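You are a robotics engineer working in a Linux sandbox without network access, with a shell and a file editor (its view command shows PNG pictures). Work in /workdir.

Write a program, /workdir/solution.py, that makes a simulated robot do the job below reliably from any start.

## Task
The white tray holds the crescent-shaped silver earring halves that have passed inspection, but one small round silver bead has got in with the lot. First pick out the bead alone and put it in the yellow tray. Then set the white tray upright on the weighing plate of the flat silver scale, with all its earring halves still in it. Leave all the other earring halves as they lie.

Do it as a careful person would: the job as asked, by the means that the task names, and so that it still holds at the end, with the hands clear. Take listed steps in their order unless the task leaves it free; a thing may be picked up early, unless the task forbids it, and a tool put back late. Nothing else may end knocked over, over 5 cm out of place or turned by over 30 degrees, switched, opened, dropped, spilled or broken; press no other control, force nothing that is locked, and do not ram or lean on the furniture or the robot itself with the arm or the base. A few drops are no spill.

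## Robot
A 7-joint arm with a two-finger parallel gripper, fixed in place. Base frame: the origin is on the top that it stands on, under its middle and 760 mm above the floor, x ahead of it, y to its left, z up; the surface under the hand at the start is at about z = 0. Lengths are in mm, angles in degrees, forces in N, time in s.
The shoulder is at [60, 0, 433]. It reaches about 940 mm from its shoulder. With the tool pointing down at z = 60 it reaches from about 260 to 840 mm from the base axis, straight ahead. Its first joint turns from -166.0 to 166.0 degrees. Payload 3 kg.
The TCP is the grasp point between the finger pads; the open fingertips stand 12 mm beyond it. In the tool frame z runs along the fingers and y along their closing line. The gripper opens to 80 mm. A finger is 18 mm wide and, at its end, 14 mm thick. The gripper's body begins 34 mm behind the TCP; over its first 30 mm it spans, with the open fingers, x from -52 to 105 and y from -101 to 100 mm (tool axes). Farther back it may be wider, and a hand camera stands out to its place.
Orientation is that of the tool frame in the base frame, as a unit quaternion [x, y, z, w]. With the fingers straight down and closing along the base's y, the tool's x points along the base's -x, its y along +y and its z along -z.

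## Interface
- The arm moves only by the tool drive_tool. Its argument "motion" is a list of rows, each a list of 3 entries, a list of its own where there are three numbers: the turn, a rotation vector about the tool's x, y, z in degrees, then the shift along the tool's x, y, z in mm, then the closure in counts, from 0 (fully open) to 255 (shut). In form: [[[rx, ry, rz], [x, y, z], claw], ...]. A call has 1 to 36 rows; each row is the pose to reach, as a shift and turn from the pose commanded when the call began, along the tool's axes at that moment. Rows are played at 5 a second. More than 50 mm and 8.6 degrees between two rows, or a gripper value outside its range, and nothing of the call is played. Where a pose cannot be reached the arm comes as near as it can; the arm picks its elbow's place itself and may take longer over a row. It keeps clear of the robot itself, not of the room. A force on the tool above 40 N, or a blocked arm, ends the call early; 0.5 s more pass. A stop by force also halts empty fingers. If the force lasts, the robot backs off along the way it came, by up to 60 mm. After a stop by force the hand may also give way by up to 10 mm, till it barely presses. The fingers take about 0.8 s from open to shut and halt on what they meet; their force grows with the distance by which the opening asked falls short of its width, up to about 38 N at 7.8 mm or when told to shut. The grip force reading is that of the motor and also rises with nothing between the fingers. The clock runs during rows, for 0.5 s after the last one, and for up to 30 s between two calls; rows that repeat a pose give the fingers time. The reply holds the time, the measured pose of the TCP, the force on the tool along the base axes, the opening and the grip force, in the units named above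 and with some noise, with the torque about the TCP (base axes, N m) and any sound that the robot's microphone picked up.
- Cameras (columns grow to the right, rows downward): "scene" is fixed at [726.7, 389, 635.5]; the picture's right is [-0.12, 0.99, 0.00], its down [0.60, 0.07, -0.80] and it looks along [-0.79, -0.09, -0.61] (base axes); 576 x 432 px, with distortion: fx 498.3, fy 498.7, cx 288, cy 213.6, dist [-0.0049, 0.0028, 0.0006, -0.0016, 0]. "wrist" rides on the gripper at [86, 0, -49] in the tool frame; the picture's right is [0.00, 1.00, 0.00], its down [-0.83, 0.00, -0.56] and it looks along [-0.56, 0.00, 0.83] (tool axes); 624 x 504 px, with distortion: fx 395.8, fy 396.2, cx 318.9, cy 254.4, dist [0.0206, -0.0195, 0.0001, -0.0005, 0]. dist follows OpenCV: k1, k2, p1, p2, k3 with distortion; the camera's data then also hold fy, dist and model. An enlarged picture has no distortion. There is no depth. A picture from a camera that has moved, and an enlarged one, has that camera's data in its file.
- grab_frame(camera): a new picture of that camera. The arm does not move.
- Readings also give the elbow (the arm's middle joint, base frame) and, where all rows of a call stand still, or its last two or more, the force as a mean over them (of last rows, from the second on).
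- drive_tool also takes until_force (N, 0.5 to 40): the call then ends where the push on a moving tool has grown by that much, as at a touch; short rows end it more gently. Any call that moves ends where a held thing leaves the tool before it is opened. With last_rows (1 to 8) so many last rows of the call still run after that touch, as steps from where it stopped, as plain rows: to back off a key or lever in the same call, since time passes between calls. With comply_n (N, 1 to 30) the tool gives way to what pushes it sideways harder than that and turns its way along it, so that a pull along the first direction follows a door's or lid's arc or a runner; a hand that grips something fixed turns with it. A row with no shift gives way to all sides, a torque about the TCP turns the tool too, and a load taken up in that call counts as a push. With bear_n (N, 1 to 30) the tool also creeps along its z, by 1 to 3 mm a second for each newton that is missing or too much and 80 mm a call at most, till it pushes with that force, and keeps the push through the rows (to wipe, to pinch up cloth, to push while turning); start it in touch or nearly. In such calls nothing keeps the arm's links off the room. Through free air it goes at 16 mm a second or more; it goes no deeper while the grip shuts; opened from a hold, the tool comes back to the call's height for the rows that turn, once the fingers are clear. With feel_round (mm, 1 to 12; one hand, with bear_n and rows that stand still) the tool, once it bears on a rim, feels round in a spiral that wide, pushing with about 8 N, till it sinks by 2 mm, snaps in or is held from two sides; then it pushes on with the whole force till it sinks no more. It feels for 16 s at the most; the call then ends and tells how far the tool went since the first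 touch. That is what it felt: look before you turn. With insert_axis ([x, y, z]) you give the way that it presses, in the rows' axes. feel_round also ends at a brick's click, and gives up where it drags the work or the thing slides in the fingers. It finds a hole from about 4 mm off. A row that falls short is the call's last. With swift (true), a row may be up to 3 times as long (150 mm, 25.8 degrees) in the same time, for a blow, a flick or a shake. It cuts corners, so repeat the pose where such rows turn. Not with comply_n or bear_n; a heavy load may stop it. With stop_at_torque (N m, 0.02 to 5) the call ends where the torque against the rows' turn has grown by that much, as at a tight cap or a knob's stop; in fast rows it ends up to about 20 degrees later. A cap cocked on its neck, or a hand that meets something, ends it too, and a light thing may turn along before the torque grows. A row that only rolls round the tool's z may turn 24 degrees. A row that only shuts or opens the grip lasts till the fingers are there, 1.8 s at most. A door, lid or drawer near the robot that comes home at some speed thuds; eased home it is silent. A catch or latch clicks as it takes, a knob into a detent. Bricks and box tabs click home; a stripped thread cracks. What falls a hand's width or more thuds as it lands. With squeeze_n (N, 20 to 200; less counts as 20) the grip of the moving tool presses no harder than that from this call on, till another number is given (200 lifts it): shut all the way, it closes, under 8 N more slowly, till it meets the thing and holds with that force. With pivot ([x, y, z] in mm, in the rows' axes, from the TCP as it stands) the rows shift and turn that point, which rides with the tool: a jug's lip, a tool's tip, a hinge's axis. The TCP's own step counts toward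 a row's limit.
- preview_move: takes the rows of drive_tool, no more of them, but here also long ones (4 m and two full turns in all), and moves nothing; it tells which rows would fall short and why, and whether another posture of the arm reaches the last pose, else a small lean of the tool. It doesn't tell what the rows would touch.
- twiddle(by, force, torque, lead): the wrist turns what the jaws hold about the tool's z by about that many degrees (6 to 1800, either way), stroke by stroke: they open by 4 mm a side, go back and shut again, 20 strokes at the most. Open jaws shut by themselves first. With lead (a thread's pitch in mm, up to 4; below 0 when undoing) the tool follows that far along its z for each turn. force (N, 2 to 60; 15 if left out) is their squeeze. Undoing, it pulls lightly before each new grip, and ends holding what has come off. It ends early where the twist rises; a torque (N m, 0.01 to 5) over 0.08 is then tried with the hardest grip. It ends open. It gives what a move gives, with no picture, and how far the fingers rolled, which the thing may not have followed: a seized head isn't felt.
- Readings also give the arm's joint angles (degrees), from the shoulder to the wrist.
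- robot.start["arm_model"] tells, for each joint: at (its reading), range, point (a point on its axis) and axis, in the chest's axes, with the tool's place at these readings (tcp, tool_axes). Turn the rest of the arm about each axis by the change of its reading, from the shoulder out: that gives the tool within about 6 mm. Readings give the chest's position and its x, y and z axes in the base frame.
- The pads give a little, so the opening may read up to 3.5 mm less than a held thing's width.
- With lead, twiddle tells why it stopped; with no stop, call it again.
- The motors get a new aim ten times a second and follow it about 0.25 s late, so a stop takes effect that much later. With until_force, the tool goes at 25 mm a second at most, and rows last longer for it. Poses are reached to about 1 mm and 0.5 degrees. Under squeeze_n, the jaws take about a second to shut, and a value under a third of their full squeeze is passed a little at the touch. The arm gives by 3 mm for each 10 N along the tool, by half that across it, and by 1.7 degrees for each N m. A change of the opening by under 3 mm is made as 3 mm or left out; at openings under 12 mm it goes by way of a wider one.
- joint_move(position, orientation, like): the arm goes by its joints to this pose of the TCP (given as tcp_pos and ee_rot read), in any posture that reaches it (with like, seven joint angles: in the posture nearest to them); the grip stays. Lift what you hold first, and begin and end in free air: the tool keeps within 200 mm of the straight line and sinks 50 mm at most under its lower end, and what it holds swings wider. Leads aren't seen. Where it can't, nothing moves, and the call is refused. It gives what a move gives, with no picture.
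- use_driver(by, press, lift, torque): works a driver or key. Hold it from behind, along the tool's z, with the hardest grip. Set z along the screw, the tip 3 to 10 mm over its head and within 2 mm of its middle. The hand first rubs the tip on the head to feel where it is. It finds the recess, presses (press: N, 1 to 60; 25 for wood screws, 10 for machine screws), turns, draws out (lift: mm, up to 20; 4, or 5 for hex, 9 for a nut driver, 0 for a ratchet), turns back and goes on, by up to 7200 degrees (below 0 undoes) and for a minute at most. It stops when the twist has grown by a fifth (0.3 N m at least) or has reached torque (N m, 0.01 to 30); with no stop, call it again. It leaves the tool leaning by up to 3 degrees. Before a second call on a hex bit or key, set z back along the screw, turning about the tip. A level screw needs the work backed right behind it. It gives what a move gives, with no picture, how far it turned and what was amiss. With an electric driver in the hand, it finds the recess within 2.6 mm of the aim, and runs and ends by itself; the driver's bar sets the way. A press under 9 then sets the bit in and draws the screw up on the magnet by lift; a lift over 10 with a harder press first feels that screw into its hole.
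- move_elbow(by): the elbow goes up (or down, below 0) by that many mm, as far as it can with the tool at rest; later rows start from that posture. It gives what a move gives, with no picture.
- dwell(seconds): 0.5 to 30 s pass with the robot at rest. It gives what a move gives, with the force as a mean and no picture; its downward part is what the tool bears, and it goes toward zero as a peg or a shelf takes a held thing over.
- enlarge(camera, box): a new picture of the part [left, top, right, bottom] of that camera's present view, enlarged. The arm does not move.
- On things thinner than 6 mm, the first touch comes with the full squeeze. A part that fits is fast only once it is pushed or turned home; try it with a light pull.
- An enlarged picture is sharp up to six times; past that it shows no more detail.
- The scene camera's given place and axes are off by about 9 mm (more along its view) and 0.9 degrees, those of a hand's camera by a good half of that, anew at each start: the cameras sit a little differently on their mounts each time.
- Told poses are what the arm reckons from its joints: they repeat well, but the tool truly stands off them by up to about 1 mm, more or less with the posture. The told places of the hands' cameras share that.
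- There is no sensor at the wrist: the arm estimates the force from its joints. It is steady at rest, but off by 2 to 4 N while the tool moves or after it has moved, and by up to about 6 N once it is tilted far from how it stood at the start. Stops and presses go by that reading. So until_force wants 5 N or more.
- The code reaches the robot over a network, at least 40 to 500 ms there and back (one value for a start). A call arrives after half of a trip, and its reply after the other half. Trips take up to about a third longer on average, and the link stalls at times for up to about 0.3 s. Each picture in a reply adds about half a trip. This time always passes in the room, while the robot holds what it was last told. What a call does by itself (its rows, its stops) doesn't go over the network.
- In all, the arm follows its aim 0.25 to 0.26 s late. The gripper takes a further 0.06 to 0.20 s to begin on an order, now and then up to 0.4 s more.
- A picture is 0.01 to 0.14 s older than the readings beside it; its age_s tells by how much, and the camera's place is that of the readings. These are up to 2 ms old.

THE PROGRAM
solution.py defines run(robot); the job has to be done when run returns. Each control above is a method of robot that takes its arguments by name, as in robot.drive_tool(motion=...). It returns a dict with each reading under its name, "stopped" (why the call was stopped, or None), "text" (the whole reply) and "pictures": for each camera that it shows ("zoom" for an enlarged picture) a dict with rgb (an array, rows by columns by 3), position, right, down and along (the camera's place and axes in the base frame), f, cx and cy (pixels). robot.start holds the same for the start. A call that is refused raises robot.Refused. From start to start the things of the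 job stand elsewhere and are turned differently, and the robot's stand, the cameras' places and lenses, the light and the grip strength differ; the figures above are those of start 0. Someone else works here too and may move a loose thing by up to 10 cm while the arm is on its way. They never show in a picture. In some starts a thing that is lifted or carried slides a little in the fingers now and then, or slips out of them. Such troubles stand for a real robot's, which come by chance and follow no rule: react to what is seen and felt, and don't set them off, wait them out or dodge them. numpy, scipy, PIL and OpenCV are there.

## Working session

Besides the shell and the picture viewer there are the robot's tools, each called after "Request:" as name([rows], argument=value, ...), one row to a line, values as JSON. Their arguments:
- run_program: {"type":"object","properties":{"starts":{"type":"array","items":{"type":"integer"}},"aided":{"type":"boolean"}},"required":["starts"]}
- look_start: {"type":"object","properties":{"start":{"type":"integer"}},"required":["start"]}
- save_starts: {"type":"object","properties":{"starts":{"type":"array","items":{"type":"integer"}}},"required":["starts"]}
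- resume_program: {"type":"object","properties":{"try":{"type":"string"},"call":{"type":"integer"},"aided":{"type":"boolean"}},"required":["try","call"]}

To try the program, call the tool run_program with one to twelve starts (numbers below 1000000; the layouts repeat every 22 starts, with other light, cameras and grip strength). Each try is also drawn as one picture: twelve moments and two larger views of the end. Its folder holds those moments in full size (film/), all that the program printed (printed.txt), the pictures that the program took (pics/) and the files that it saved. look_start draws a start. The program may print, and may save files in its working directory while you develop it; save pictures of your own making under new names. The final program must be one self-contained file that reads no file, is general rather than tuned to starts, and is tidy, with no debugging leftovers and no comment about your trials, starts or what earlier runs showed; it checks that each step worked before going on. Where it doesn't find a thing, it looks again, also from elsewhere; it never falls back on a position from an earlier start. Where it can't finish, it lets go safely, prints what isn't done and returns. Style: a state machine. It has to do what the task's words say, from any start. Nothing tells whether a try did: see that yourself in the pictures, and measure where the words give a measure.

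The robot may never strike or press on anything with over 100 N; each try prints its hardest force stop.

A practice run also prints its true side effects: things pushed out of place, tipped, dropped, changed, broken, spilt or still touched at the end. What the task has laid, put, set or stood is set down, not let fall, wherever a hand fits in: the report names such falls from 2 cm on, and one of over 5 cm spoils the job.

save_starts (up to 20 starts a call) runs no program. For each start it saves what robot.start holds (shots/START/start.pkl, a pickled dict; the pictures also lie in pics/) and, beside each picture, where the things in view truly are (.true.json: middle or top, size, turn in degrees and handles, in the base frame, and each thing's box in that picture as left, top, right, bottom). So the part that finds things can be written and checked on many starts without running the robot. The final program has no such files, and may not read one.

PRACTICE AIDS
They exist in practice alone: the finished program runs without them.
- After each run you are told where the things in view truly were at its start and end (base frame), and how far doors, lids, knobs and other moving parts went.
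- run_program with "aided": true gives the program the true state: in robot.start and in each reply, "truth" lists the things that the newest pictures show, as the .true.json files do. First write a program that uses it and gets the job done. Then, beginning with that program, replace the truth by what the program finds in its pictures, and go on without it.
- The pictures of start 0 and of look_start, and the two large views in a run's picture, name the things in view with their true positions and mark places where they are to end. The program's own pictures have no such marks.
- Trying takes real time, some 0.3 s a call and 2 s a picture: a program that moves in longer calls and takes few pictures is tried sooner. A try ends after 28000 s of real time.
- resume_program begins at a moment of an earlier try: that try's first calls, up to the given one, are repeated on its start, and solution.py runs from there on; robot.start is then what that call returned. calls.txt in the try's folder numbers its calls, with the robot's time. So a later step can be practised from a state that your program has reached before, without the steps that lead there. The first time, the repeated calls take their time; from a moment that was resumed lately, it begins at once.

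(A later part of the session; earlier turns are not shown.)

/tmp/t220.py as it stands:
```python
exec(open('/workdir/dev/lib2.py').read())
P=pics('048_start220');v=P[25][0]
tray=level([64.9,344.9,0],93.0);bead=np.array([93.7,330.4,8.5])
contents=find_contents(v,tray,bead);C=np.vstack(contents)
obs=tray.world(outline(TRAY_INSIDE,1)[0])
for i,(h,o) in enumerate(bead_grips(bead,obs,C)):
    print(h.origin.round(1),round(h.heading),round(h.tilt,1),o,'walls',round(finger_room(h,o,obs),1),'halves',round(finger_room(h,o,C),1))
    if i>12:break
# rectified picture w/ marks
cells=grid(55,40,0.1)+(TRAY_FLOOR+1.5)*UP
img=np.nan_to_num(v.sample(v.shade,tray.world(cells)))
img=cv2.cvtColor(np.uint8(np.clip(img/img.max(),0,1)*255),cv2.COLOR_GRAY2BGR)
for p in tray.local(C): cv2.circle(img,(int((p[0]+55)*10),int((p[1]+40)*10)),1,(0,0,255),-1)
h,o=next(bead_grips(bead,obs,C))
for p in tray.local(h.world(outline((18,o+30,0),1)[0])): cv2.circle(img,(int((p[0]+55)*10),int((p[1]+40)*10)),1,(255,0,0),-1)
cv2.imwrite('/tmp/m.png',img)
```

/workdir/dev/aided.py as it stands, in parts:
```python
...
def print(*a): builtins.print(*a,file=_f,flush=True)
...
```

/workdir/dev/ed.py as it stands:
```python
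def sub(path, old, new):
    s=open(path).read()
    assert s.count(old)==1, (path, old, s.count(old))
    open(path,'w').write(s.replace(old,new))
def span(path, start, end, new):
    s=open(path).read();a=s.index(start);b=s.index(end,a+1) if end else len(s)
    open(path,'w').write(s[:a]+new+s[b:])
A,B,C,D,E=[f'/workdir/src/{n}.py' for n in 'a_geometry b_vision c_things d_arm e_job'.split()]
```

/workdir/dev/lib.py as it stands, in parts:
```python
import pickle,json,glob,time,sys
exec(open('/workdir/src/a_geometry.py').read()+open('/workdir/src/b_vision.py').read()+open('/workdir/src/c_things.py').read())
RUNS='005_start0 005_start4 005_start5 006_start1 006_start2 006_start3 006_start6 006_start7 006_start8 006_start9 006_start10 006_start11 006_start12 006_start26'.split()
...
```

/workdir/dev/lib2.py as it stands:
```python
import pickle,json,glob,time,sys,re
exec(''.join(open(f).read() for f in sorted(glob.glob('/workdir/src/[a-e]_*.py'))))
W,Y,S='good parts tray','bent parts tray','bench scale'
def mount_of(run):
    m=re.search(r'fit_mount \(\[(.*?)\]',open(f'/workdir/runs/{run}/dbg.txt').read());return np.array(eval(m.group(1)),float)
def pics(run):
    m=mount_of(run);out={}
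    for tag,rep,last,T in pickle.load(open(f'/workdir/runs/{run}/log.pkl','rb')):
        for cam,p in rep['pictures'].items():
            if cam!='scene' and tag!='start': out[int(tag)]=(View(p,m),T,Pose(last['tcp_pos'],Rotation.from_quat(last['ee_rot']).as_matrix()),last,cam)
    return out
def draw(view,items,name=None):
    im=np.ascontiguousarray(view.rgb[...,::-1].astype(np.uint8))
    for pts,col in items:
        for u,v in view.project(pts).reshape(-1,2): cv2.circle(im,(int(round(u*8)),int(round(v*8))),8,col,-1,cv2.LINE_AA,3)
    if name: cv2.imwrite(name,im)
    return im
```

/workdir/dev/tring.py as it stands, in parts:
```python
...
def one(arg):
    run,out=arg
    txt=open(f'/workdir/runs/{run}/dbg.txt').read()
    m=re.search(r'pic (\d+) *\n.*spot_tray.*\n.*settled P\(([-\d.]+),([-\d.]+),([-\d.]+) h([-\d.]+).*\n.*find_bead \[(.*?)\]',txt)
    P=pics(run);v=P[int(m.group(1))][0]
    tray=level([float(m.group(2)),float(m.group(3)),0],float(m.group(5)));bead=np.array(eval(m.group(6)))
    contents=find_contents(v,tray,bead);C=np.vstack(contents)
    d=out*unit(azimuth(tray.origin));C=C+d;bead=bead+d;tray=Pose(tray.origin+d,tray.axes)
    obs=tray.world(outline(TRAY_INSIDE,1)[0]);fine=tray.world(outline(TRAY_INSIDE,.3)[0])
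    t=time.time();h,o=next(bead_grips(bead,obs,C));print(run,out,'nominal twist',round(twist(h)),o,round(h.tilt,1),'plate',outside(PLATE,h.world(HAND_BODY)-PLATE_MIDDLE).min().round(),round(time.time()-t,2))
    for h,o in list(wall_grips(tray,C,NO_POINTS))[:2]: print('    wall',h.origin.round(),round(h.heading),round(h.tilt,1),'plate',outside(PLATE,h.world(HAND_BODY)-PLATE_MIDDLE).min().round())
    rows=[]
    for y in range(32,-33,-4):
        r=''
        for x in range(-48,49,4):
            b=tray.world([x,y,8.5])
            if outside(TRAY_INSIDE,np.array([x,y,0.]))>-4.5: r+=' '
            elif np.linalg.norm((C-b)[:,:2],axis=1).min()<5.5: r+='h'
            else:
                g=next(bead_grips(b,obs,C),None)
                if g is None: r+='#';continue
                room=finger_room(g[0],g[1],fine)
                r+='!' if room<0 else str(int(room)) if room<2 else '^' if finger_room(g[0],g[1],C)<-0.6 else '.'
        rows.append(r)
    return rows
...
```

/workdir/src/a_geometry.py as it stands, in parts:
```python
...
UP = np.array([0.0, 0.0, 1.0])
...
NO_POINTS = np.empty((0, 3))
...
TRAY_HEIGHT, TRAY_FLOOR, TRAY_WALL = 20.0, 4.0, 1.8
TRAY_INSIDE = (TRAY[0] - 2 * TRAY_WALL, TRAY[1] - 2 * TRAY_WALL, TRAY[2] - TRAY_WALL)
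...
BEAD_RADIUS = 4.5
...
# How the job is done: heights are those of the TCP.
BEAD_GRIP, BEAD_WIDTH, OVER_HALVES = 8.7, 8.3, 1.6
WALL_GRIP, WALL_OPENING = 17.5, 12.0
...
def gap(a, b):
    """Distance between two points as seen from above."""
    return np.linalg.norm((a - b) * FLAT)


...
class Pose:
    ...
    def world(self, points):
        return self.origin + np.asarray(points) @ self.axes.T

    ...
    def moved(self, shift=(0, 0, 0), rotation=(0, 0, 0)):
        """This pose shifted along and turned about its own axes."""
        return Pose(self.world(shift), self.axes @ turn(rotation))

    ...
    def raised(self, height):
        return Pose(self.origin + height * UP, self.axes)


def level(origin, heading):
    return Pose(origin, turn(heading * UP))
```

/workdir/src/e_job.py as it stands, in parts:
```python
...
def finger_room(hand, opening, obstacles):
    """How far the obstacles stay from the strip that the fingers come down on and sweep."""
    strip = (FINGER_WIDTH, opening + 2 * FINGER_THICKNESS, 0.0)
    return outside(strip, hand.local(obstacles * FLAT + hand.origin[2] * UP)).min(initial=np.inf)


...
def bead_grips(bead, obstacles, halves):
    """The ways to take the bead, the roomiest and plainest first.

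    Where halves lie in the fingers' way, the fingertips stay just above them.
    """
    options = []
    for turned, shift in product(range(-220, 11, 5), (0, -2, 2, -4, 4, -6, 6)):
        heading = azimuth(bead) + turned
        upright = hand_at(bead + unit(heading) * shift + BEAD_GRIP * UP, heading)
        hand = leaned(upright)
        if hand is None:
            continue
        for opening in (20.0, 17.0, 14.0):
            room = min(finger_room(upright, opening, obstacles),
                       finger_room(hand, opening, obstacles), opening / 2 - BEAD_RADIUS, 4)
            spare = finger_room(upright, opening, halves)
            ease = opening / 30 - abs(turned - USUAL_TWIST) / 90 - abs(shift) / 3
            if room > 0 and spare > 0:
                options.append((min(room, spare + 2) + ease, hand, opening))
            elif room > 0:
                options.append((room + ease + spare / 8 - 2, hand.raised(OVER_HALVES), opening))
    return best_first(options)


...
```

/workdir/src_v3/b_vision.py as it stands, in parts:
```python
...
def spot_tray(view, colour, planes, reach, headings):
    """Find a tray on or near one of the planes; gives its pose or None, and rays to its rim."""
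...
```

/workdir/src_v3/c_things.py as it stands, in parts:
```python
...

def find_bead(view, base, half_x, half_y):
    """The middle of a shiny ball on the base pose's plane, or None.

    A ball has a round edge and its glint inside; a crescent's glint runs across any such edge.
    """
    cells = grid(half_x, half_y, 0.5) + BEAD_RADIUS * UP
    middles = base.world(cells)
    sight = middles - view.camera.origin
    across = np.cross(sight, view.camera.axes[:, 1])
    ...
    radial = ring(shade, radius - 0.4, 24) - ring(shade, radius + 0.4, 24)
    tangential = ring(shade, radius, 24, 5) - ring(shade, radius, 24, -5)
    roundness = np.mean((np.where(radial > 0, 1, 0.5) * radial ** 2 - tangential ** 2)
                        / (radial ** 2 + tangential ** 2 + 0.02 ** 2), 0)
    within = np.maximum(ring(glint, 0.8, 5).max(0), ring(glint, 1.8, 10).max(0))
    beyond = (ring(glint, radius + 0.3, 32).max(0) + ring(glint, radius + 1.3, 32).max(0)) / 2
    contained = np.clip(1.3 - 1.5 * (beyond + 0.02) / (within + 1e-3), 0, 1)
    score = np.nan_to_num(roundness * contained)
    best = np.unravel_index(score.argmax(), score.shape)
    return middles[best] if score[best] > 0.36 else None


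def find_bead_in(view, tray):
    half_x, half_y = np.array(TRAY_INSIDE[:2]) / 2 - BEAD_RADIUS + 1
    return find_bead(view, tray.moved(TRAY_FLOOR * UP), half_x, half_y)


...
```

View /tmp/m.png

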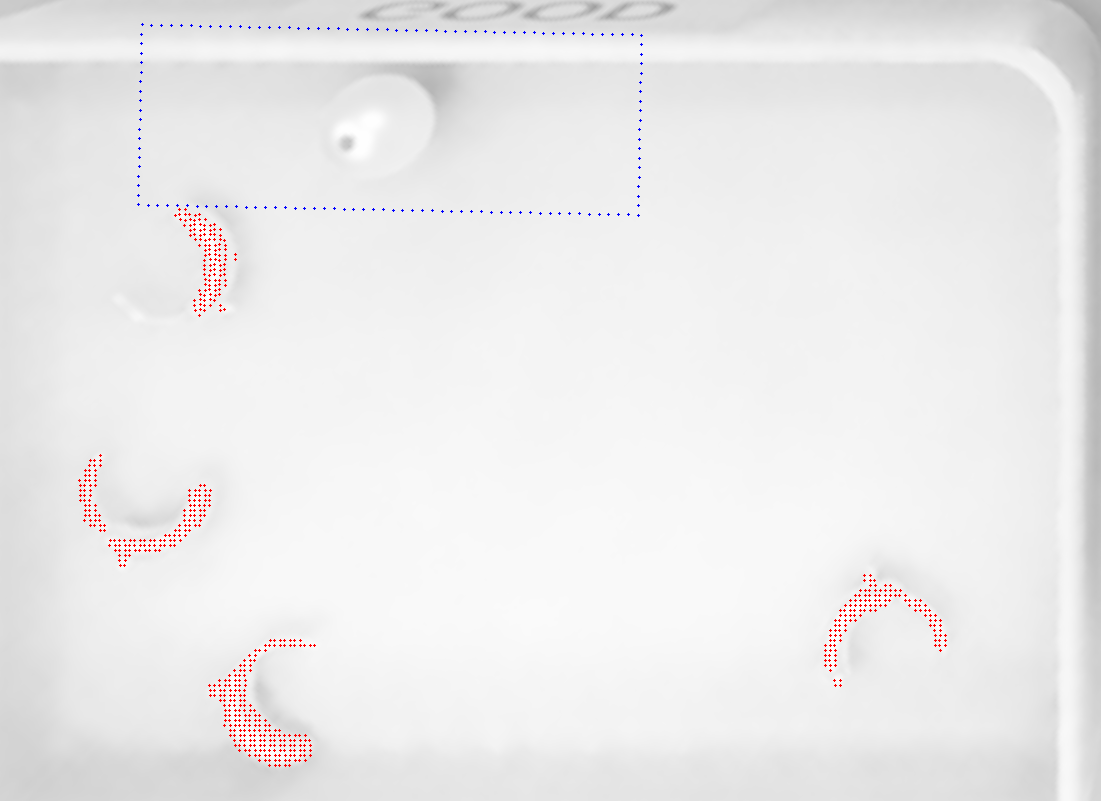

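```bash
cd /workdir; python3 - <<'EOF'
exec(open('/workdir/dev/ed.py').read())
sub(A,"BEAD_GRIP, BEAD_WIDTH, OVER_HALVES = 8.7, 8.3, 1.6","BEAD_GRIP, BEAD_WIDTH, OVER_HALVES, HALF_MARGIN = 8.7, 8.3, 2.3, 3.0")
sub(E,"spare = finger_room(upright, opening, halves)\n","spare = finger_room(upright, opening, halves) - HALF_MARGIN\n")
EOF
cat > dev/fault_high.py <<'EOF'

_bg=bead_grips
def bead_grips(bead,obstacles,halves):
    # practice only: always use the raised grip
    for h,o in _bg(bead,obstacles,NO_POINTS): yield h.raised(OVER_HALVES),o
EOF
cat dev/build.sh; python3 /tmp/t220.py | head -5; sh dev/build.sh wrap fault_tight; python3 dev/tring.py
```

```text
cd /workdir; cat src/[a-e]_*.py > solution.py; for x in "$@"; do cat dev/$x.py >> solution.py; done; python3 -m pyflakes solution.py 2>/dev/null; python3 -c "import ast;ast.parse(open('/workdir/solution.py').read())"; wc -l solution.py
[ 89.7 330.1  19.5] 4 0.0 20.0 walls 4.7 halves -3.6
[ 89.7 330.1  19.5] 4 0.0 17.0 walls 4.7 halves -3.2
[ 91.7 330.3  19.5] 4 0.0 20.0 walls 2.7 halves -1.6
[ 91.7 330.3  19.5] 4 0.0 17.0 walls 2.7 halves -1.6
[ 89.7 330.5  19.5] -1 0.0 17.0 walls 3.6 halves -4.3
1261 solution.py
043_start213 0 nominal twist -40 20.0 0.0 plate 69.0 0.16
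    wall [239. 203.  17.] -132 0.0 plate 7.0
    wall [297. 151.  17.] -132 0.0 plate 54.0
043_start243 20 nominal twist -40 20.0 0.0 plate 31.0 0.15
    wall [ 26. 332.  18.] -87 0.0 plate 9.0
    wall [105. 337.  18.] -87 0.0 plate 14.0
###hhhhh^1^^..^^^^hhh#### | ###hhhhh#######^^^hhh#### | ###hhhhh##^.0.^^^^hhh#### | #####.....00############# | #####1........0.00#######
###hhhhh^^^^..^^^^hhhhhh# | ###hhh#########^^^hhhhhh# | ###hhh####^...^^^^hhhhhh# | #####......1.00########## | #####.........0^^^^0#####
###hhhhh^^^^..^^^^hhhhhh# | ###hhh########0^^^hhhhhh# | ###hhh###0....^^^^hhhhhh# | ####0........1..^00###### | ####0..........^^^^0#####
#hhhhhh^^^......^^hhhhh## | #hhh#######01^^^^^hhhhh## | #hhh##01^1......^^hhhhh## | ###!1.........0^^^^1hhh## | ###!1..........^^^^1hhh##
hhhhh^^^..........^hhhh!# | hhhhh1111...1^....^hhhh0# | hhhhh^^...........^hhhh0# | #00...........1^^^^hhhh## | #00............^^^^hhhh0#
hhhhh^^^............^^^11 | hhhhh^..............^^^^1 | hhhhh^^.............^^^^1 | 1.................^hhhhhh | 1.................^hhhhhh
hhhhh^^^............^^^^^ | hhhhh^^.............^^^^1 | hhhhh^^.............^^^^1 | 1.1...............^hhhhhh | 1.1...............^hhhhhh
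hhhhh^^..............^^^1 | hh^h^^...............^^^1 | hh^h^^...............^^^1 | .^^^..............^^hhhh# | .^^^..............^^hhhh#
#^^^^^^..............^^^1 | #^^^^^...............^^^1 | ^^^^^^...............^^^1 | 1^^^.............^^^^^### | ^^^^.............^^^^^^^#
0hhhh^...............^^^1 | #^^hh^...............^^^1 | 1^^hh^...............^^^1 | 0^^^.............^^^hhhhh | 1^^^.............^^^hhhhh
hhhhhh..................1 | #^hhhh................... | 1^hhhh................... | 1^^^^............^^^hhhhh | 1^^^^............^^^hhhhh
hhhhhh^.................1 | 0^hhhh.................11 | 1^hhhh..................1 | 1^^^h^...........^^^hhhhh | 0^^^h^...........^^^hhhhh
#0hhhh^^^1............!0# | #!hhhh000011.........10!# | #0hhhh1..1...........10!# | #0hhhh^...^.......^1hhhhh | #0hhhh^..........^^^hhhhh
##hhh^^^^^..........1#### | ##hhh######!1........!### | ##hhh#!1^^...........!### | #hhhhhh^^^^^.....hhh#hhh# | #hhhhhh^^^^.....^hhh^hhh#
####0^^^^^..........0#### | ##############......0#### | #########^..........0#### | #hhhhhh^^111#####hhhhh### | #hhhhhh^^^^...11.hhhhh###
#####^^^^^1.........##### | ##############......##### | #########^..........##### | #hhhhhh##########hhhhh### | #hhhhhh^^^^.#####hhhhh###
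#####1^^^^1.........##### | ##############......##### | #########^..........##### | ####hhh##########hhhhh### | ####hhh^^^^.#####hhhhh###
```

Request:
run_program(starts=[220,242,213])

```text
start 220: the program ran to its end; ended at 128 s after 98 calls; force stops 0; side effects: none; picture: runs/049_start220/film.png
truly, at the start (base frame, mm): silver bead middle [62.0, 318.0, 9.0], turned 90.0 degrees; bent parts tray middle [83.0, 460.0, 10.0], turned 94.0 degrees; good parts tray middle [65.0, 315.0, 10.0], turned 93.0 degrees; bench scale pan top [247.0, 384.0, 18.0], turned 92.0 degrees; bench scale tare button middle [349.0, 443.0, 19.0], slid to -0.0 (shut 0.0, open 2.0); bench scale middle [265.0, 385.0, 9.0], turned 92.0 degrees; tweezers leaf middle [302.0, 269.0, 4.0], turned to -0.0 degrees (shut 0.0, open 6.0); steel tweezers middle [293.0, 264.0, 4.0], turned 168.0 degrees; steel weighing dish middle [325.0, 530.0, 15.0], turned 90.0 degrees; rejected broken earring half middle [315.0, 150.0, 1.0], turned -70.0 degrees; rejected broken earring half middle [308.0, 142.0, 1.0], turned -140.0 degrees; rejected broken earring half middle [313.0, 135.0, 1.0], turned 90.0 degrees; rejected broken earring half middle [318.0, 132.0, 2.0], turned 137.0 degrees; parts shovel middle [179.0, 579.0, 7.0], turned 22.0 degrees; small parts chest middle [200.0, 746.0, 108.0], turned 0.0 degrees; recast drawer middle [105.0, 742.0, 178.0], slid to 0.0 (shut 0.0, open 105.0)
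truly, at the end (base frame, mm): silver bead middle [44.0, 310.0, 8.0], turned 114.0 degrees; bent parts tray middle [83.0, 460.0, 10.0], turned 94.0 degrees; good parts tray middle [65.0, 345.0, 10.0], turned 93.0 degrees; bench scale pan top [247.0, 384.0, 18.0], turned 92.0 degrees; set-aside earring half middle [36.0, 316.0, 5.0], turned -120.0 degrees; set-aside earring half middle [39.0, 376.0, 5.0], turned -50.0 degrees; set-aside earring half middle [58.0, 301.0, 5.0], turned 155.0 degrees; set-aside earring half middle [80.0, 308.0, 5.0], turned 90.0 degrees; broken parts tray middle [-40.0, 315.0, 10.0], turned 86.0 degrees; magnifying glass middle [-55.0, 520.0, 9.0], turned 105.0 degrees; bench scale middle [265.0, 385.0, 9.0], turned 92.0 degrees; parts shovel middle [179.0, 579.0, 7.0], turned 22.0 degrees; tweezers leaf middle [302.0, 269.0, 4.0], turned to -0.0 degrees (shut 0.0, open 6.0); steel tweezers middle [293.0, 264.0, 4.0], turned 168.0 degrees; bench scale tare button middle [349.0, 443.0, 19.0], slid to -0.0 (shut 0.0, open 2.0); steel weighing dish middle [325.0, 530.0, 15.0], turned 90.0 degrees
truly, parts that move: bench scale tare button slides from 0 (shut) to 2 (open) mm: -0 at the start, -0 to -0 on the way, -0 at the end; tweezers leaf turns from 0 (shut) to 6 (open) degrees: -0 at the start, -0 to -0 on the way, -0 at the end; recast drawer slides from 0 (shut) to 105 (open) mm: 0 at the start, 0 to 0 on the way, 0 at the end; samples drawer slides from 0 (shut) to 105 (open) mm: 0 at the start, 0 to 0 on the way, 0 at the end; gold drawer slides from 0 (shut) to 105 (open) mm: 0 at the start, 0 to 0 on the way, 0 at the end; seconds drawer slides from 0 (shut) to 105 (open) mm: 0 at the start, 0 to 0 on the way, 0 at the end; black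 drawer slides from 0 (shut) to 105 (open) mm: 0 at the start, 0 to 0 on the way, 0 at the end; copper drawer slides from 0 (shut) to 105 (open) mm: 0 at the start, 0 to 0 on the way, 0 at the end
Stopped: the white tray cannot be shifted to make room for the fingers.
Not done: the bead is not in the yellow tray; the white tray is not on the scale.

start 242: the program ran to its end; ended at 126 s after 98 calls; force stops 0; side effects: none; picture: runs/049_start242/film.png
truly, at the start (base frame, mm): silver bead middle [62.0, 318.0, 9.0], turned 90.0 degrees; bent parts tray middle [83.0, 460.0, 10.0], turned 94.0 degrees; good parts tray middle [65.0, 315.0, 10.0], turned 93.0 degrees; bench scale pan top [247.0, 384.0, 18.0], turned 92.0 degrees; bench scale middle [265.0, 385.0, 9.0], turned 92.0 degrees; tweezers leaf middle [301.0, 269.0, 4.0], turned to -0.0 degrees (shut 0.0, open 6.0); steel tweezers middle [293.0, 264.0, 4.0], turned 168.0 degrees; bench scale tare button middle [349.0, 443.0, 19.0], slid to -0.0 (shut 0.0, open 2.0); rejected broken earring half middle [315.0, 150.0, 1.0], turned -70.0 degrees; rejected broken earring half middle [308.0, 142.0, 1.0], turned -140.0 degrees; steel weighing dish middle [325.0, 530.0, 15.0], turned 90.0 degrees; rejected broken earring half middle [313.0, 135.0, 1.0], turned 90.0 degrees; rejected broken earring half middle [318.0, 132.0, 2.0], turned 137.0 degrees; rejected broken earring half middle [311.0, 124.0, 1.0], turned -170.0 degrees; rejected broken earring half middle [307.0, 119.0, 2.0], turned 13.0 degrees; parts shovel middle [179.0, 579.0, 7.0], turned 22.0 degrees
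truly, at the end (base frame, mm): silver bead middle [89.0, 459.0, 8.0], turned 52.0 degrees; bent parts tray middle [83.0, 460.0, 10.0], turned 94.0 degrees; good parts tray middle [248.0, 386.0, 28.0], turned 92.0 degrees; bench scale pan top [247.0, 384.0, 18.0], turned 92.0 degrees; bench scale tare button middle [349.0, 443.0, 19.0], slid to -0.0 (shut 0.0, open 2.0); steel weighing dish middle [325.0, 530.0, 15.0], turned 90.0 degrees; set-aside earring half middle [262.0, 348.0, 23.0], turned 89.0 degrees; bench scale middle [265.0, 385.0, 9.0], turned 92.0 degrees; set-aside earring half middle [222.0, 418.0, 23.0], turned -51.0 degrees; set-aside earring half middle [239.0, 345.0, 23.0], turned 159.0 degrees; set-aside earring half middle [218.0, 358.0, 23.0], turned -121.0 degrees; tweezers leaf middle [301.0, 269.0, 4.0], turned to -0.0 degrees (shut 0.0, open 6.0); steel tweezers middle [293.0, 264.0, 4.0], turned 168.0 degrees; parts shovel middle [179.0, 579.0, 7.0], turned 22.0 degrees; seconds drawer middle [295.0, 742.0, 74.0], slid to 0.0 (shut 0.0, open 105.0); small parts chest middle [200.0, 746.0, 108.0], turned 0.0 degrees
truly, parts that move: tweezers leaf turns from 0 (shut) to 6 (open) degrees: -0 at the start, -0 to -0 on the way, -0 at the end; bench scale tare button slides from 0 (shut) to 2 (open) mm: -0 at the start, -0 to -0 on the way, -0 at the end; rings drawer slides from 0 (shut) to 105 (open) mm: 0 at the start, 0 to 0 on the way, 0 at the end; seconds drawer slides from 0 (shut) to 105 (open) mm: 0 at the start, 0 to 0 on the way, 0 at the end; black drawer slides from 0 (shut) to 105 (open) mm: 0 at the start, 0 to 0 on the way, 0 at the end; copper drawer slides from 0 (shut) to 105 (open) mm: 0 at the start, 0 to 0 on the way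, 0 at the end; returns drawer slides from 0 (shut) to 105 (open) mm: 0 at the start, 0 to 0 on the way, 0 at the end
Done.

start 213: the program ran to its end; ended at 87 s after 68 calls; force stops 0; side effects: none; picture: runs/049_start213/film.png
truly, at the start (base frame, mm): silver bead middle [269.0, 181.0, 9.0], turned 45.0 degrees; bent parts tray middle [354.0, 269.0, 10.0], turned 43.0 degrees; good parts tray middle [269.0, 177.0, 10.0], turned 48.0 degrees; bench scale pan top [446.0, 97.0, 18.0], turned 47.0 degrees; magnifying glass middle [329.0, 407.0, 9.0], turned 60.0 degrees; recast drawer middle [599.0, 451.0, 178.0], slid to 0.0 (shut 0.0, open 105.0); set-aside earring half middle [272.0, 218.0, 5.0], turned -95.0 degrees; broken parts tray middle [195.0, 251.0, 10.0], turned 41.0 degrees; samples drawer middle [599.0, 451.0, 126.0], slid to 0.0 (shut 0.0, open 105.0); lid middle [484.0, 548.0, 51.0], turned 49.0 degrees; parts shovel middle [536.0, 283.0, 7.0], turned -23.0 degrees; gold drawer middle [599.0, 451.0, 74.0], slid to 0.0 (shut 0.0, open 105.0); set-aside earring half middle [253.0, 140.0, 5.0], turned 45.0 degrees; packing box middle [484.0, 548.0, 26.0], turned 49.0 degrees; bent drawer middle [666.0, 383.0, 178.0], slid to 0.0 (shut 0.0, open 105.0); beads drawer middle [666.0, 383.0, 126.0], slid to 0.0 (shut 0.0, open 105.0)
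truly, at the end (base frame, mm): silver bead middle [349.0, 273.0, 9.0], turned 71.0 degrees; bent parts tray middle [354.0, 269.0, 10.0], turned 43.0 degrees; good parts tray middle [447.0, 98.0, 28.0], turned 47.0 degrees; bench scale pan top [446.0, 97.0, 18.0], turned 47.0 degrees; bench scale tare button middle [560.0, 66.0, 19.0], slid to -0.0 (shut 0.0, open 2.0); steel weighing dish middle [605.0, 145.0, 15.0], turned 45.0 degrees; set-aside earring half middle [431.0, 62.0, 23.0], turned 44.0 degrees; bench scale middle [460.0, 85.0, 9.0], turned 47.0 degrees; set-aside earring half middle [451.0, 139.0, 23.0], turned -96.0 degrees; set-aside earring half middle [412.0, 76.0, 23.0], turned 114.0 degrees; set-aside earring half middle [406.0, 100.0, 23.0], turned -166.0 degrees; tweezers leaf middle [404.0, -23.0, 4.0], turned to -0.0 degrees (shut 0.0, open 6.0); steel tweezers middle [394.0, -20.0, 4.0], turned 123.0 degrees; rose drawer middle [734.0, 316.0, 178.0], slid to 0.0 (shut 0.0, open 105.0); rings drawer middle [734.0, 316.0, 126.0], slid to 0.0 (shut 0.0, open 105.0); parts shovel middle [536.0, 283.0, 7.0], turned -23.0 degrees
truly, parts that move: recast drawer slides from 0 (shut) to 105 (open) mm: 0 at the start, 0 to 0 on the way, 0 at the end; samples drawer slides from 0 (shut) to 105 (open) mm: 0 at the start, 0 to 0 on the way, 0 at the end; gold drawer slides from 0 (shut) to 105 (open) mm: 0 at the start, 0 to 0 on the way, 0 at the end; bent drawer slides from 0 (shut) to 105 (open) mm: 0 at the start, 0 to 0 on the way, 0 at the end; beads drawer slides from 0 (shut) to 105 (open) mm: 0 at the start, 0 to 0 on the way, 0 at the end; rose drawer slides from 0 (shut) to 105 (open) mm: 0 at the start, 0 to 0 on the way, 0 at the end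; bench scale tare button slides from 0 (shut) to 2 (open) mm: -0 at the start, -0 to -0 on the way, -0 at the end; tweezers leaf turns from 0 (shut) to 6 (open) degrees: -0 at the start, -0 to -0 on the way, -0 at the end
Done.
```

```bash
cd /workdir; for s in 220 242 213; do echo == $s; grep -n "FAULT" -A75 runs/049_start$s/dbg.txt | grep -v " pic \|spot_tray\|settled\|agreed" | cut -c1-130 | head -52; done
```

```text
== 220
63: 37.6 FAULT injected
64- 39.0 drive 4 [93.9, 302.0, 65.2] 69 [102, 35, -29, 157, -61, -18, -111] Fz -0.1 w 14.1  
65- 40.3 drive 4 [79.0, 331.2, 110.1] 47 [75, 20, 0, 160, -54, 0, -99] Fz -0.1 w 80.1  
70- 40.3    find_bead None 
71- 43.9 drive 12 [123.7, 300.0, 170.0] -32 [55, 1, 22, 172, -2, 8, -69] Fz 0.3 w 80.1  
76- 43.9    find_bead None 
77- 48.9 drive 19 [57.2, 362.9, 149.6] 101 [49, 15, 32, 158, -41, 12, -160] Fz 0.2 w 80.1  
82- 48.9    find_bead None 
83- 55.2 drive 26 [78.2, 304.7, 169.7] -84 [73, 1, 13, 172, -2, 7, -9] Fz -0.2 w 80.1  
88- 55.2    find_bead None 
89- 60.2 drive 19 [97.0, 475.9, 110.0] 46 [57, 32, 22, 136, -40, 18, -111] Fz 0.6 w 80.1  
94- 60.2    find_bead None 
95- 63.8 drive 12 [139.6, 435.9, 169.9] -30 [58, 16, 19, 147, -15, 18, -59] Fz 0.0 w 80.1  
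100- 63.8    find_bead None 
101- 65.8 drive 4 [94.8, 384.8, 110.3] -10 [71, 23, 7, 153, -32, 5, -61] Fz 0.6 w 80.1  
103- 65.8    find_bead None [1.1s]
104- 68.4 drive 4 [183.1, 368.2, 109.9] -24 [58, 23, 7, 153, -28, 6, -64] Fz 0.5 w 80.1  
106- 68.4    find_bead None [1.1s]
107- 71.7 drive 7 [5.5, 401.4, 109.9] 3 [81, 24, 10, 150, -34, 8, -59] Fz 0.0 w 80.1  
109- 71.7    find_bead None [1.0s]
110- 74.7 drive 6 [81.2, 279.2, 109.8] -10 [96, 19, -20, 169, -42, -10, -53] Fz 0.2 w 80.1  
112- 74.7    find_bead [40.2, 281.0, 4.5] [1.1s]
113- 74.7    things_on_mat [2760] 
114- 74.7    find_bead State.PICK_BEAD [6.6s]
115- 74.7    pick_bead State.MAKE_ROOM 
117- 74.7    find_by_colour (1.00 P(82.0,456.5,0.0 h96.0 t0.0)) 
118- 74.7    find_by_colour (0.87 P(263.5,379.5,0.0 h0.0 t0.0)) 
119- 80.4 drive 13 [381.5, 484.1, 308.2] 36 [24, 17, 33, 119, -12, 48, -152] Fz 0.4 w 80.1  
121- 80.4    find_by_colour (0.93 P(263.5,379.5,0.0 h0.0 t0.0)) 
122- 80.4    fit_scale (1.00 P(265.5,386.3,0.0 h1.8 t0.0) [138]) 
123- 80.4    face_display P(265.5,386.3,0.0 h1.8 t0.0) 
124- 83.8 drive 13 [79.0, 331.8, 108.4] 47 [72, 21, 2, 158, -60, 1, -93] Fz 0.3 w 80.1  
129- 83.8    find_contents ([111] [170] [144] [312]) 
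130- 83.8    things_on_mat [2043] 
131- 83.8    can_reach True 
132- 86.5 drive 8 [25.5, 313.6, 52.8] 93 [84, 36, -3, 143, -114, -2, -77] Fz 1.2 w 26.0  
133- 88.3 drive 3 [25.6, 313.4, 52.6] 93 [84, 36, -3, 143, -114, -2, -77] Fz 1.3 w 11.0  
136- 88.3    still_there True 
137- 90.8 drive 9 [26.0, 313.2, 17.8] 93 [78, 42, 3, 139, -119, 3, -73] Fz 1.2 w 11.0  
138- 90.8    feel_down True 
== 242
49: 33.0 FAULT injected
50- 34.3 drive 4 [94.1, 301.9, 65.1] 69 [100, 34, -26, 159, -53, -18, -118] Fz -0.6 w 14.0  
51- 35.7 drive 4 [78.4, 331.6, 109.5] 47 [76, 20, 0, 160, -46, 0, -106] Fz 0.0 w 79.8  
56- 35.7    find_bead None 
57- 39.3 drive 12 [123.1, 299.0, 170.4] -32 [59, 1, 18, 172, -4, 7, -67] Fz -0.8 w 79.8  
62- 39.3    find_bead None 
63- 44.2 drive 19 [57.4, 363.0, 150.1] 101 [54, 14, 27, 159, -36, 10, -164] Fz 0.6 w 79.8  
68- 44.2    find_bead [98.0, 295.0, 8.5] 
69- 44.2    find_contents ([153] [194] [172] [171]) 
70- 44.2    find_bead State.PICK_BEAD [1.0s]
71- 44.2    pick_bead State.MAKE_ROOM 
73- 44.2    find_by_colour (0.99 P(71.0,473.0,0.0 h90.0 t0.0)) 
74- 44.2    find_by_colour (0.88 P(241.5,390.5,0.0 h0.0 t0.0)) 
75- 49.0 drive 12 [352.5, 500.8, 309.0] 40 [36, 15, 24, 119, -8, 47, -154] Fz -0.5 w 79.8  
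77- 49.0    find_by_colour (0.93 P(263.5,379.5,0.0 h0.0 t0.0)) 
78- 49.0    fit_scale (0.99 P(265.8,385.9,0.0 h1.8 t0.0) [136]) 
79- 49.0    face_display P(265.8,385.9,0.0 h1.8 t0.0) 
80- 52.2 drive 12 [78.9, 331.4, 110.2] 47 [77, 20, -1, 160, -48, 0, -103] Fz 0.4 w 79.8  
85- 52.2    find_contents ([96] [138] [154] [159] [217]) 
86- 52.2    things_on_mat [2343] 
87- 52.2    can_reach True 
88- 55.0 drive 8 [25.2, 312.6, 52.6] 93 [112, 38, -26, 154, -62, -18, -122] Fz -0.2 w 27.4  
89- 56.2 drive 3 [25.2, 312.4, 52.3] 93 [112, 38, -26, 154, -62, -18, -122] Fz -0.4 w 11.5  
92- 56.2    still_there True 
93- 58.5 drive 8 [26.5, 312.8, 17.9] 93 [117, 47, -28, 151, -54, -25, -124] Fz 0.1 w 11.5  
94- 58.5    feel_down True 
95- 60.6 drive 3 [26.5, 312.7, 17.9] 93 [117, 47, -28, 151, -54, -25, -124] Fz 0.2 w 2.5  
97- 62.1 drive 4 [26.2, 342.9, 20.6] 93 [108, 44, -22, 146, -61, -17, -121] Fz -0.8 w 2.5  
98- 63.2 drive 2 [27.3, 343.0, 17.8] 93 [108, 45, -22, 146, -61, -17, -121] Fz 3.2 w 2.5 stopped in row 2: the force on the tool c
99- 63.2    feel_down True 
100- 64.6 drive 3 [26.9, 342.8, 17.8] 93 [108, 45, -22, 146, -61, -17, -121] Fz 0.0 w 14.6  
101- 64.6    make_room State.FIND_BEAD [1.2s]
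102- 66.2 drive 5 [26.8, 342.9, 65.0] 93 [94, 32, -11, 151, -66, -6, -122] Fz -0.9 w 14.6  
103- 68.4 drive 8 [78.5, 361.0, 109.7] 47 [71, 22, 7, 156, -42, 3, -108] Fz -0.1 w 80.1  
108- 68.4    find_bead None 
109- 71.9 drive 12 [122.9, 323.1, 170.1] -31 [62, 3, 16, 168, -5, 9, -66] Fz -0.7 w 80.1  
114- 71.9    find_bead None 
115- 76.9 drive 19 [57.8, 392.7, 149.6] 100 [54, 17, 28, 154, -36, 14, -164] Fz -0.2 w 80.1  
120- 76.9    find_bead [98.6, 325.2, 8.5] 
121- 76.9    find_contents ([147] [176] [152] [182]) 
122- 76.9    find_bead State.PICK_BEAD [1.1s]
123- 76.9    can_reach True 
124- 81.1 drive 14 [92.6, 325.0, 54.4] 3 [88, 33, -8, 159, -22, -12, -81] Fz 0.7 w 19.9  
== 213
49: 33.1 FAULT injected
50- 34.5 drive 4 [240.1, 191.6, 64.4] 32 [66, 35, -26, 166, -41, -24, -130] Fz -0.5 w 14.0  
51- 36.3 drive 6 [290.0, 177.9, 110.9] -2 [45, 19, -17, 168, -39, -8, -109] Fz 0.7 w 79.9  
56- 36.3    find_bead [240.9, 192.8, 8.5] 
57- 36.3    find_contents ([161] [166] [166] [222]) 
58- 36.3    find_bead State.PICK_BEAD 
59- 36.3    can_reach True 
60- 39.1 drive 7 [244.7, 189.1, 53.8] -43 [53, 35, -10, 168, -15, -23, -78] Fz 0.9 w 35.3  
61- 40.3 drive 3 [244.5, 188.5, 54.5] -43 [53, 35, -10, 168, -15, -23, -78] Fz 1.1 w 16.9  
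63- 40.3    find_bead [240.9, 192.8, 8.5] 
64- 42.9 drive 9 [245.5, 188.7, 19.8] -43 [52, 44, -9, 163, -14, -27, -79] Fz 1.9 w 16.9  
65- 42.9    feel_down True 
66- 44.5 drive 3 [245.5, 188.7, 19.9] -43 [53, 44, -9, 163, -13, -28, -79] Fz 2.5 w 7.9  
67- 45.7 drive 3 [245.6, 188.7, 44.4] -43 [53, 38, -10, 166, -14, -24, -79] Fz -0.3 w 7.9  
68- 45.7    pick_bead State.PLACE_BEAD 
69- 47.3 drive 5 [354.1, 269.1, 44.7] -46 [40, 36, -2, 147, -18, -3, -77] Fz 1.3 w 7.9  
72- 47.3    still_there True 
73- 49.2 drive 6 [353.3, 269.0, 20.3] -46 [42, 41, -3, 145, -18, -6, -77] Fz 1.3 w 7.9  
74- 49.2    feel_down True 
75- 50.6 drive 3 [353.2, 269.0, 20.2] -46 [42, 41, -3, 145, -18, -6, -77] Fz 1.5 w 19.8  
76- 50.6    place_bead State.CHECK_BEAD 
77- 52.0 drive 4 [352.9, 268.9, 64.9] -46 [39, 32, -1, 149, -19, -1, -77] Fz 0.5 w 19.8  
78- 54.2 drive 8 [375.4, 270.0, 109.8] 1 [21, 25, 12, 148, -32, 9, -116] Fz -0.1 w 79.9  
83- 54.2    find_bead [348.8, 272.9, 8.5] 
84- 54.2    check_bead State.FIND_SCALE 
86- 54.2    find_by_colour (0.93 P(340.5,269.5,0.0 h42.0 t0.0)) 
87- 54.2    find_by_colour (0.87 P(439.5,82.5,0.0 h138.0 t0.0)) 
88- 58.7 drive 12 [593.6, 60.9, 311.3] -13 [-16, 8, 22, 128, -4, 44, -157] Fz -0.9 w 79.9  
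90- 58.7    find_by_colour (0.92 P(456.0,88.0,0.0 h138.0 t0.0)) 
91- 58.7    fit_scale (0.93 P(460.6,85.0,0.0 h136.9 t0.0) [128]) 
92- 58.7    face_display P(460.6,85.0,0.0 h-43.1 t0.0) 
93- 58.7    find_scale State.GRIP_TRAY 
94- 62.0 drive 12 [289.4, 177.4, 109.3] -2 [45, 20, -19, 166, -49, -8, -101] Fz 0.7 w 79.9  
99- 62.0    fit_scale (0.12 P(460.6,86.0,0.0 h-42.5 t0.0) [17]) 
100- 62.0    scale_still_there True 
101- 62.0    find_contents ([163] [152] [157] [209]) 
102- 62.0    things_on_mat [2211] 
103- 62.0    can_reach True 
104- 66.9 drive 19 [239.4, 202.7, 52.7] -132 [44, 34, 7, 167, 10, -21, -8] Fz 0.5 w 12.2  
107- 66.9    still_there True 
108- 69.5 drive 9 [240.3, 203.5, 17.5] -132 [45, 43, 4, 162, 7, -26, -6] Fz 0.8 w 12.2  
109- 69.5    feel_down True 
110- 71.1 drive 3 [240.3, 203.5, 17.5] -132 [45, 43, 4, 162, 7, -26, -6] Fz 1.0 w 2.5  
112- 71.1    grip_tray State.CARRY_TRAY 
113- 71.1    way_onto (P(302.6,147.2,0.0 h48.0 t0.0) P(368.9,89.3,0.0 h48.0 t0.0) True) 
114- 73.4 drive 8 [273.8, 173.8, 40.6] -132 [38, 37, 1, 165, 2, -22, -10] Fz 0.1 w 2.5  
116- 73.4    follow_slide True 
117- 73.4    hold P(0.8,39.0,18.0 h179.7 t0.1) tray P(302.3,147.1,22.6 h48.0 t0.0)
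118- 76.7 drive 12 [419.9, 125.5, 39.7] -133 [19, 37, -2, 150, -10, -6, -20] Fz 1.7 w 2.5  
119- 77.7 drive 2 [419.3, 125.6, 35.4] -133 [19, 37, -2, 149, -10, -7, -20] Fz 1.8 w 2.5  
120- 77.7    feel_down True 
121- 79.1 drive 3 [419.3, 125.6, 35.4] -133 [19, 37, -2, 149, -10, -7, -20] Fz 1.7 w 14.4  
```

```bash
cd /workdir; sed -n 66,90p runs/049_start220/dbg.txt | grep "pic \|settled" | tr '\n' ' '; sed -n 138,200p runs/049_start220/dbg.txt | grep -v "spot_tray\|settled\|agreed" | cut -c1-110; cat > /tmp/t.py <<'EOF'
exec(open('/workdir/dev/lib2.py').read())
P=pics('049_start220')
tray=level([65,315.2,0],93.0)
ims=[]
for k in sorted(P):
    v=P[k][0]
    if P[k][4]=='zoom' and 16<=k<=24:
        ims.append(cv2.resize(np.ascontiguousarray(v.rgb[...,::-1].astype(np.uint8)),(624,504)))
print(len(ims))
ims=ims[:4]
cv2.imwrite('/tmp/m.png',np.vstack([np.hstack(ims[:2]),np.hstack(ims[2:])]))
EOF
python3 /tmp/t.py
```

```text
 40.3  pic 16  40.3  pic 17  40.3    settled P(65.3,315.1,0.0 h92.9 t0.0)   43.9  pic 18  43.9  pic 19  43.9    settled P(64.8,315.1,0.0 h92.8 t0.0)   48.9  pic 20  48.9  pic 21  48.9    settled P(65.2,315.3,0.0 h92.8 t0.0)   55.2  pic 22  55.2  pic 23  55.2    settled P(64.7,315.3,0.0 h92.9 t0.0)   60.2  pic 24  90.8    feel_down True 
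 92.9 drive 3 [26.0, 313.3, 17.8] 93 [78, 42, 3, 139, -119, 3, -73] Fz 1.2 w 2.4  
 92.9  pic 37
 94.4 drive 4 [26.4, 343.0, 20.4] 93 [88, 43, -6, 136, -107, -4, -82] Fz 0.0 w 2.4  
 95.5 drive 2 [26.8, 342.9, 17.8] 93 [87, 43, -5, 136, -108, -3, -82] Fz 0.6 w 2.4 stopped in row 2: the force
 95.5    feel_down True 
 96.9 drive 3 [26.8, 342.8, 17.8] 93 [87, 43, -5, 136, -108, -3, -82] Fz 0.2 w 14.5  
 96.9    make_room State.FIND_BEAD [1.2s]
 98.5 drive 5 [26.5, 343.0, 64.8] 93 [114, 40, -29, 139, -104, -19, -78] Fz -0.5 w 14.5  
100.7 drive 8 [79.7, 360.9, 110.0] 47 [118, 39, -42, 135, -117, -28, -23] Fz 0.8 w 80.1  
100.7  pic 38
100.7  pic 39
100.7    find_bead [43.9, 309.1, 8.5] 
100.7    find_contents ([153] [224] [171] [187]) 
100.7    find_bead State.PICK_BEAD 
100.7    pick_bead State.MAKE_ROOM 
102.8 drive 12 [169.6, 411.6, 170.9] 35 [88, 33, -17, 116, -164, -33, 24] Fz -0.3 w 80.1  [('out of reach, app
103.5 drive 9 [169.3, 411.4, 177.3] 35 [88, 31, -17, 117, -164, -33, 24] Fz -0.9 w 80.1  [('out of reach, appr
108.4 joint 0 [286.8, 493.6, 289.7] 25 [61, 10, 5, 128, -2, 42, -139] Fz -0.2 w 80.1  
110.0 drive 5 [397.9, 439.4, 289.6] 12 [53, 12, 0, 126, 0, 42, -140] Fz -0.2 w 80.1  
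110.0  pic 40
110.0    find_by_colour (0.96 P(265.5,380.8,0.0 h0.0 t0.0)) 
110.0    fit_scale (1.00 P(265.8,385.9,0.0 h1.8 t0.0) [138]) 
110.0    face_display P(265.8,385.9,0.0 h1.8 t0.0) 
113.2 drive 12 [79.1, 360.8, 111.0] 47 [83, 20, 0, 159, -15, 1, -129] Fz 0.9 w 80.1  
113.2  pic 41
113.2  pic 42
113.2    find_contents ([121] [199] [159] [109] [217]) 
113.2    things_on_mat [2406] 
113.2    can_reach True 
118.1 drive 19 [26.6, 343.2, 52.2] -87 [92, 35, 12, 153, 46, -10, -36] Fz 1.2 w 11.9  
118.1  pic 43
118.1    still_there True 
120.4 drive 8 [26.3, 342.9, 18.0] -87 [86, 43, 18, 148, 51, -16, -43] Fz 1.9 w 11.9  
120.4    feel_down True 
122.5 drive 3 [26.3, 343.1, 18.1] -87 [86, 43, 18, 148, 51, -16, -43] Fz 1.8 w 2.4  
122.5  pic 44
123.7 drive 3 [26.3, 343.0, 18.0] -87 [86, 43, 18, 148, 50, -16, -43] Fz 3.4 w 2.4 stopped in row 2: the force
124.7 drive 3 [26.1, 343.1, 18.0] -87 [86, 43, 18, 148, 50, -16, -43] Fz 1.5 w 2.4 stopped in row 2: the force
124.7    feel_down False 
126.1 drive 3 [26.1, 343.2, 17.9] -87 [86, 43, 18, 148, 50, -16, -43] Fz 1.5 w 14.5  
128.1 drive 7 [26.5, 342.1, 104.5] -87 [108, 22, -1, 157, 51, 1, -37] Fz -1.1 w 14.5  
4
```

View /tmp/m.png

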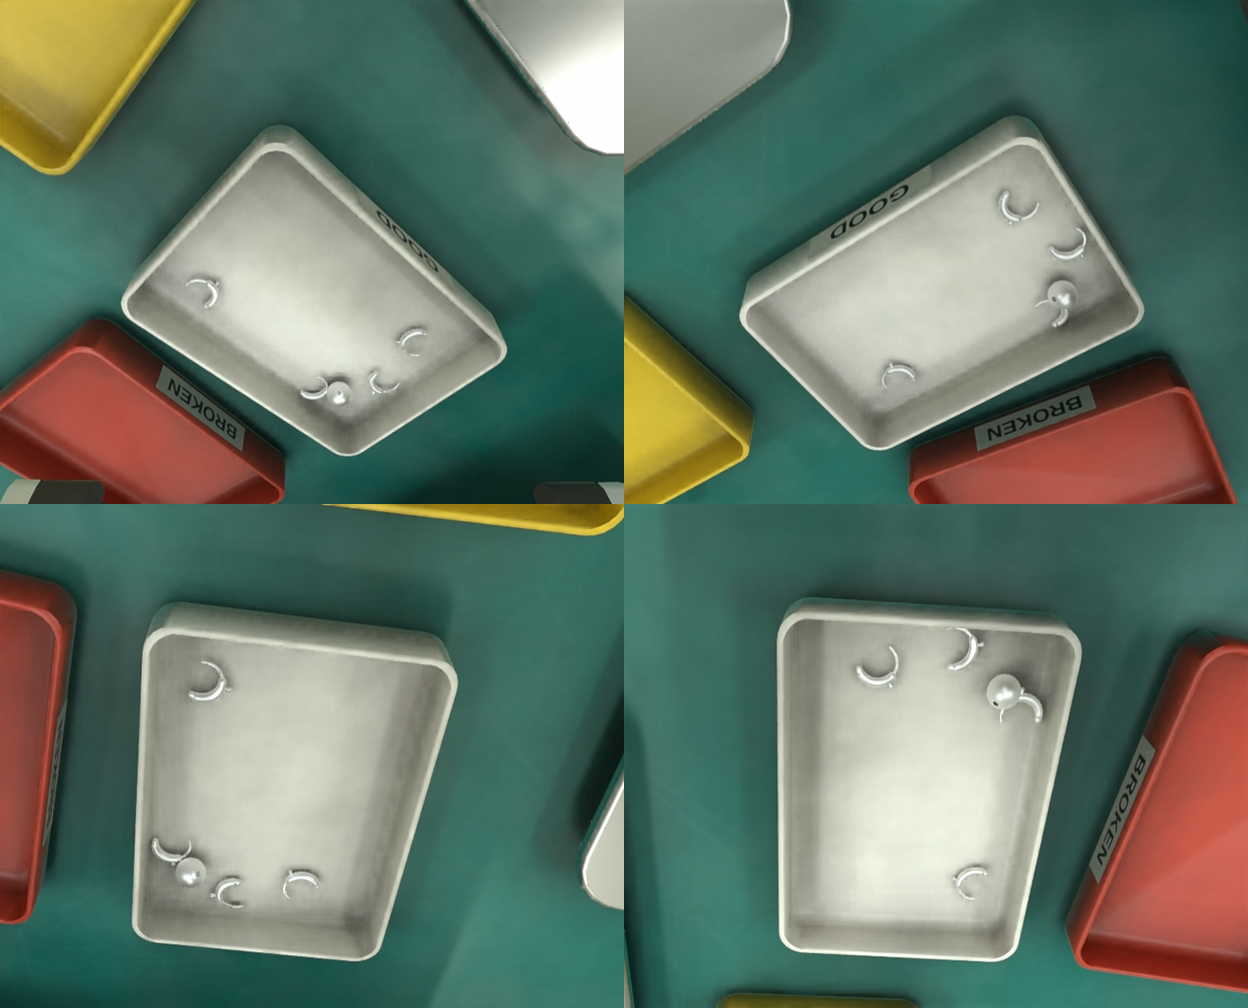

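```bash
cd /workdir; cat > /tmp/t.py <<'EOF'
exec(open('/workdir/dev/lib2.py').read())
src=open('/workdir/src/c_things.py').read()
f=src[src.index('def find_bead(view'):src.index('def find_bead_in')]
f=f.replace('def find_bead(','def maps(').replace('    best = np.unravel','    return cells,score,roundness,contained\n    best = np.unravel')
exec(f)
def M(v,tray):
    hx,hy=np.array(TRAY_INSIDE[:2])/2-BEAD_RADIUS+1
    return maps(v,tray.moved(TRAY_FLOOR*UP),hx,hy)
def views(run):
    txt=open(f'/workdir/runs/{run}/dbg.txt').read();P=pics(run)
    for m in re.finditer(r'pic (\d+) *\n.*spot_tray.*\n.*settled P\(([-\d.]+),([-\d.]+),([-\d.]+) h([-\d.]+)',txt):
        yield int(m.group(1)),P[int(m.group(1))][0],level([float(m.group(i)) for i in (2,3,4)],float(m.group(5)))
for run,ks,b in (('049_start220',(17,19,21,23),(44,279.3)),('049_start242',None,(98,295))):
    S=[]
    for k,v,t in views(run):
        if gap(t.origin,np.array([65,315,0]))>3 or k<12 or (ks and k not in ks): continue
        c,s,r,co=M(v,t);w=t.world(c);near=np.linalg.norm(w[...,:2]-b,axis=-1)<2.5
        i=np.unravel_index(np.where(near,np.nan_to_num(r),-1).argmax(),r.shape)
        print(run,k,'true score %.2f round %.2f cont %.2f | other score %.2f round %.2f'%(s[near].max(),r[i],co[i],s[np.linalg.norm(w[...,:2]-b,axis=-1)>5].max(),np.nanmax(r[np.linalg.norm(w[...,:2]-b,axis=-1)>5])))
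        S.append(cv2.dilate(np.nan_to_num(r),np.ones((3,3))))
    S=np.mean(S,0);print('  mean roundness true %.2f other %.2f'%(S[near].max(),S[np.linalg.norm(w[...,:2]-b,axis=-1)>5].max()))
EOF
python3 /tmp/t.py
```

```text
049_start220 17 true score 0.18 round 0.54 cont 0.00 | other score 0.13 round 0.45
049_start220 19 true score 0.24 round 0.61 cont 0.39 | other score 0.17 round 0.47
049_start220 21 true score 0.18 round 0.69 cont 0.00 | other score 0.16 round 0.53
049_start220 23 true score 0.05 round 0.73 cont 0.00 | other score 0.13 round 0.43
  mean roundness true 0.64 other 0.32
049_start242 14 true score 0.09 round 0.49 cont 0.00 | other score 0.19 round 0.47
049_start242 16 true score 0.06 round 0.29 cont 0.22 | other score 0.17 round 0.54
049_start242 18 true score 0.85 round 0.89 cont 0.92 | other score 0.14 round 0.53
049_start242 22 true score 0.08 round 0.53 cont 0.00 | other score 0.17 round 0.44
  mean roundness true 0.52 other 0.40
```

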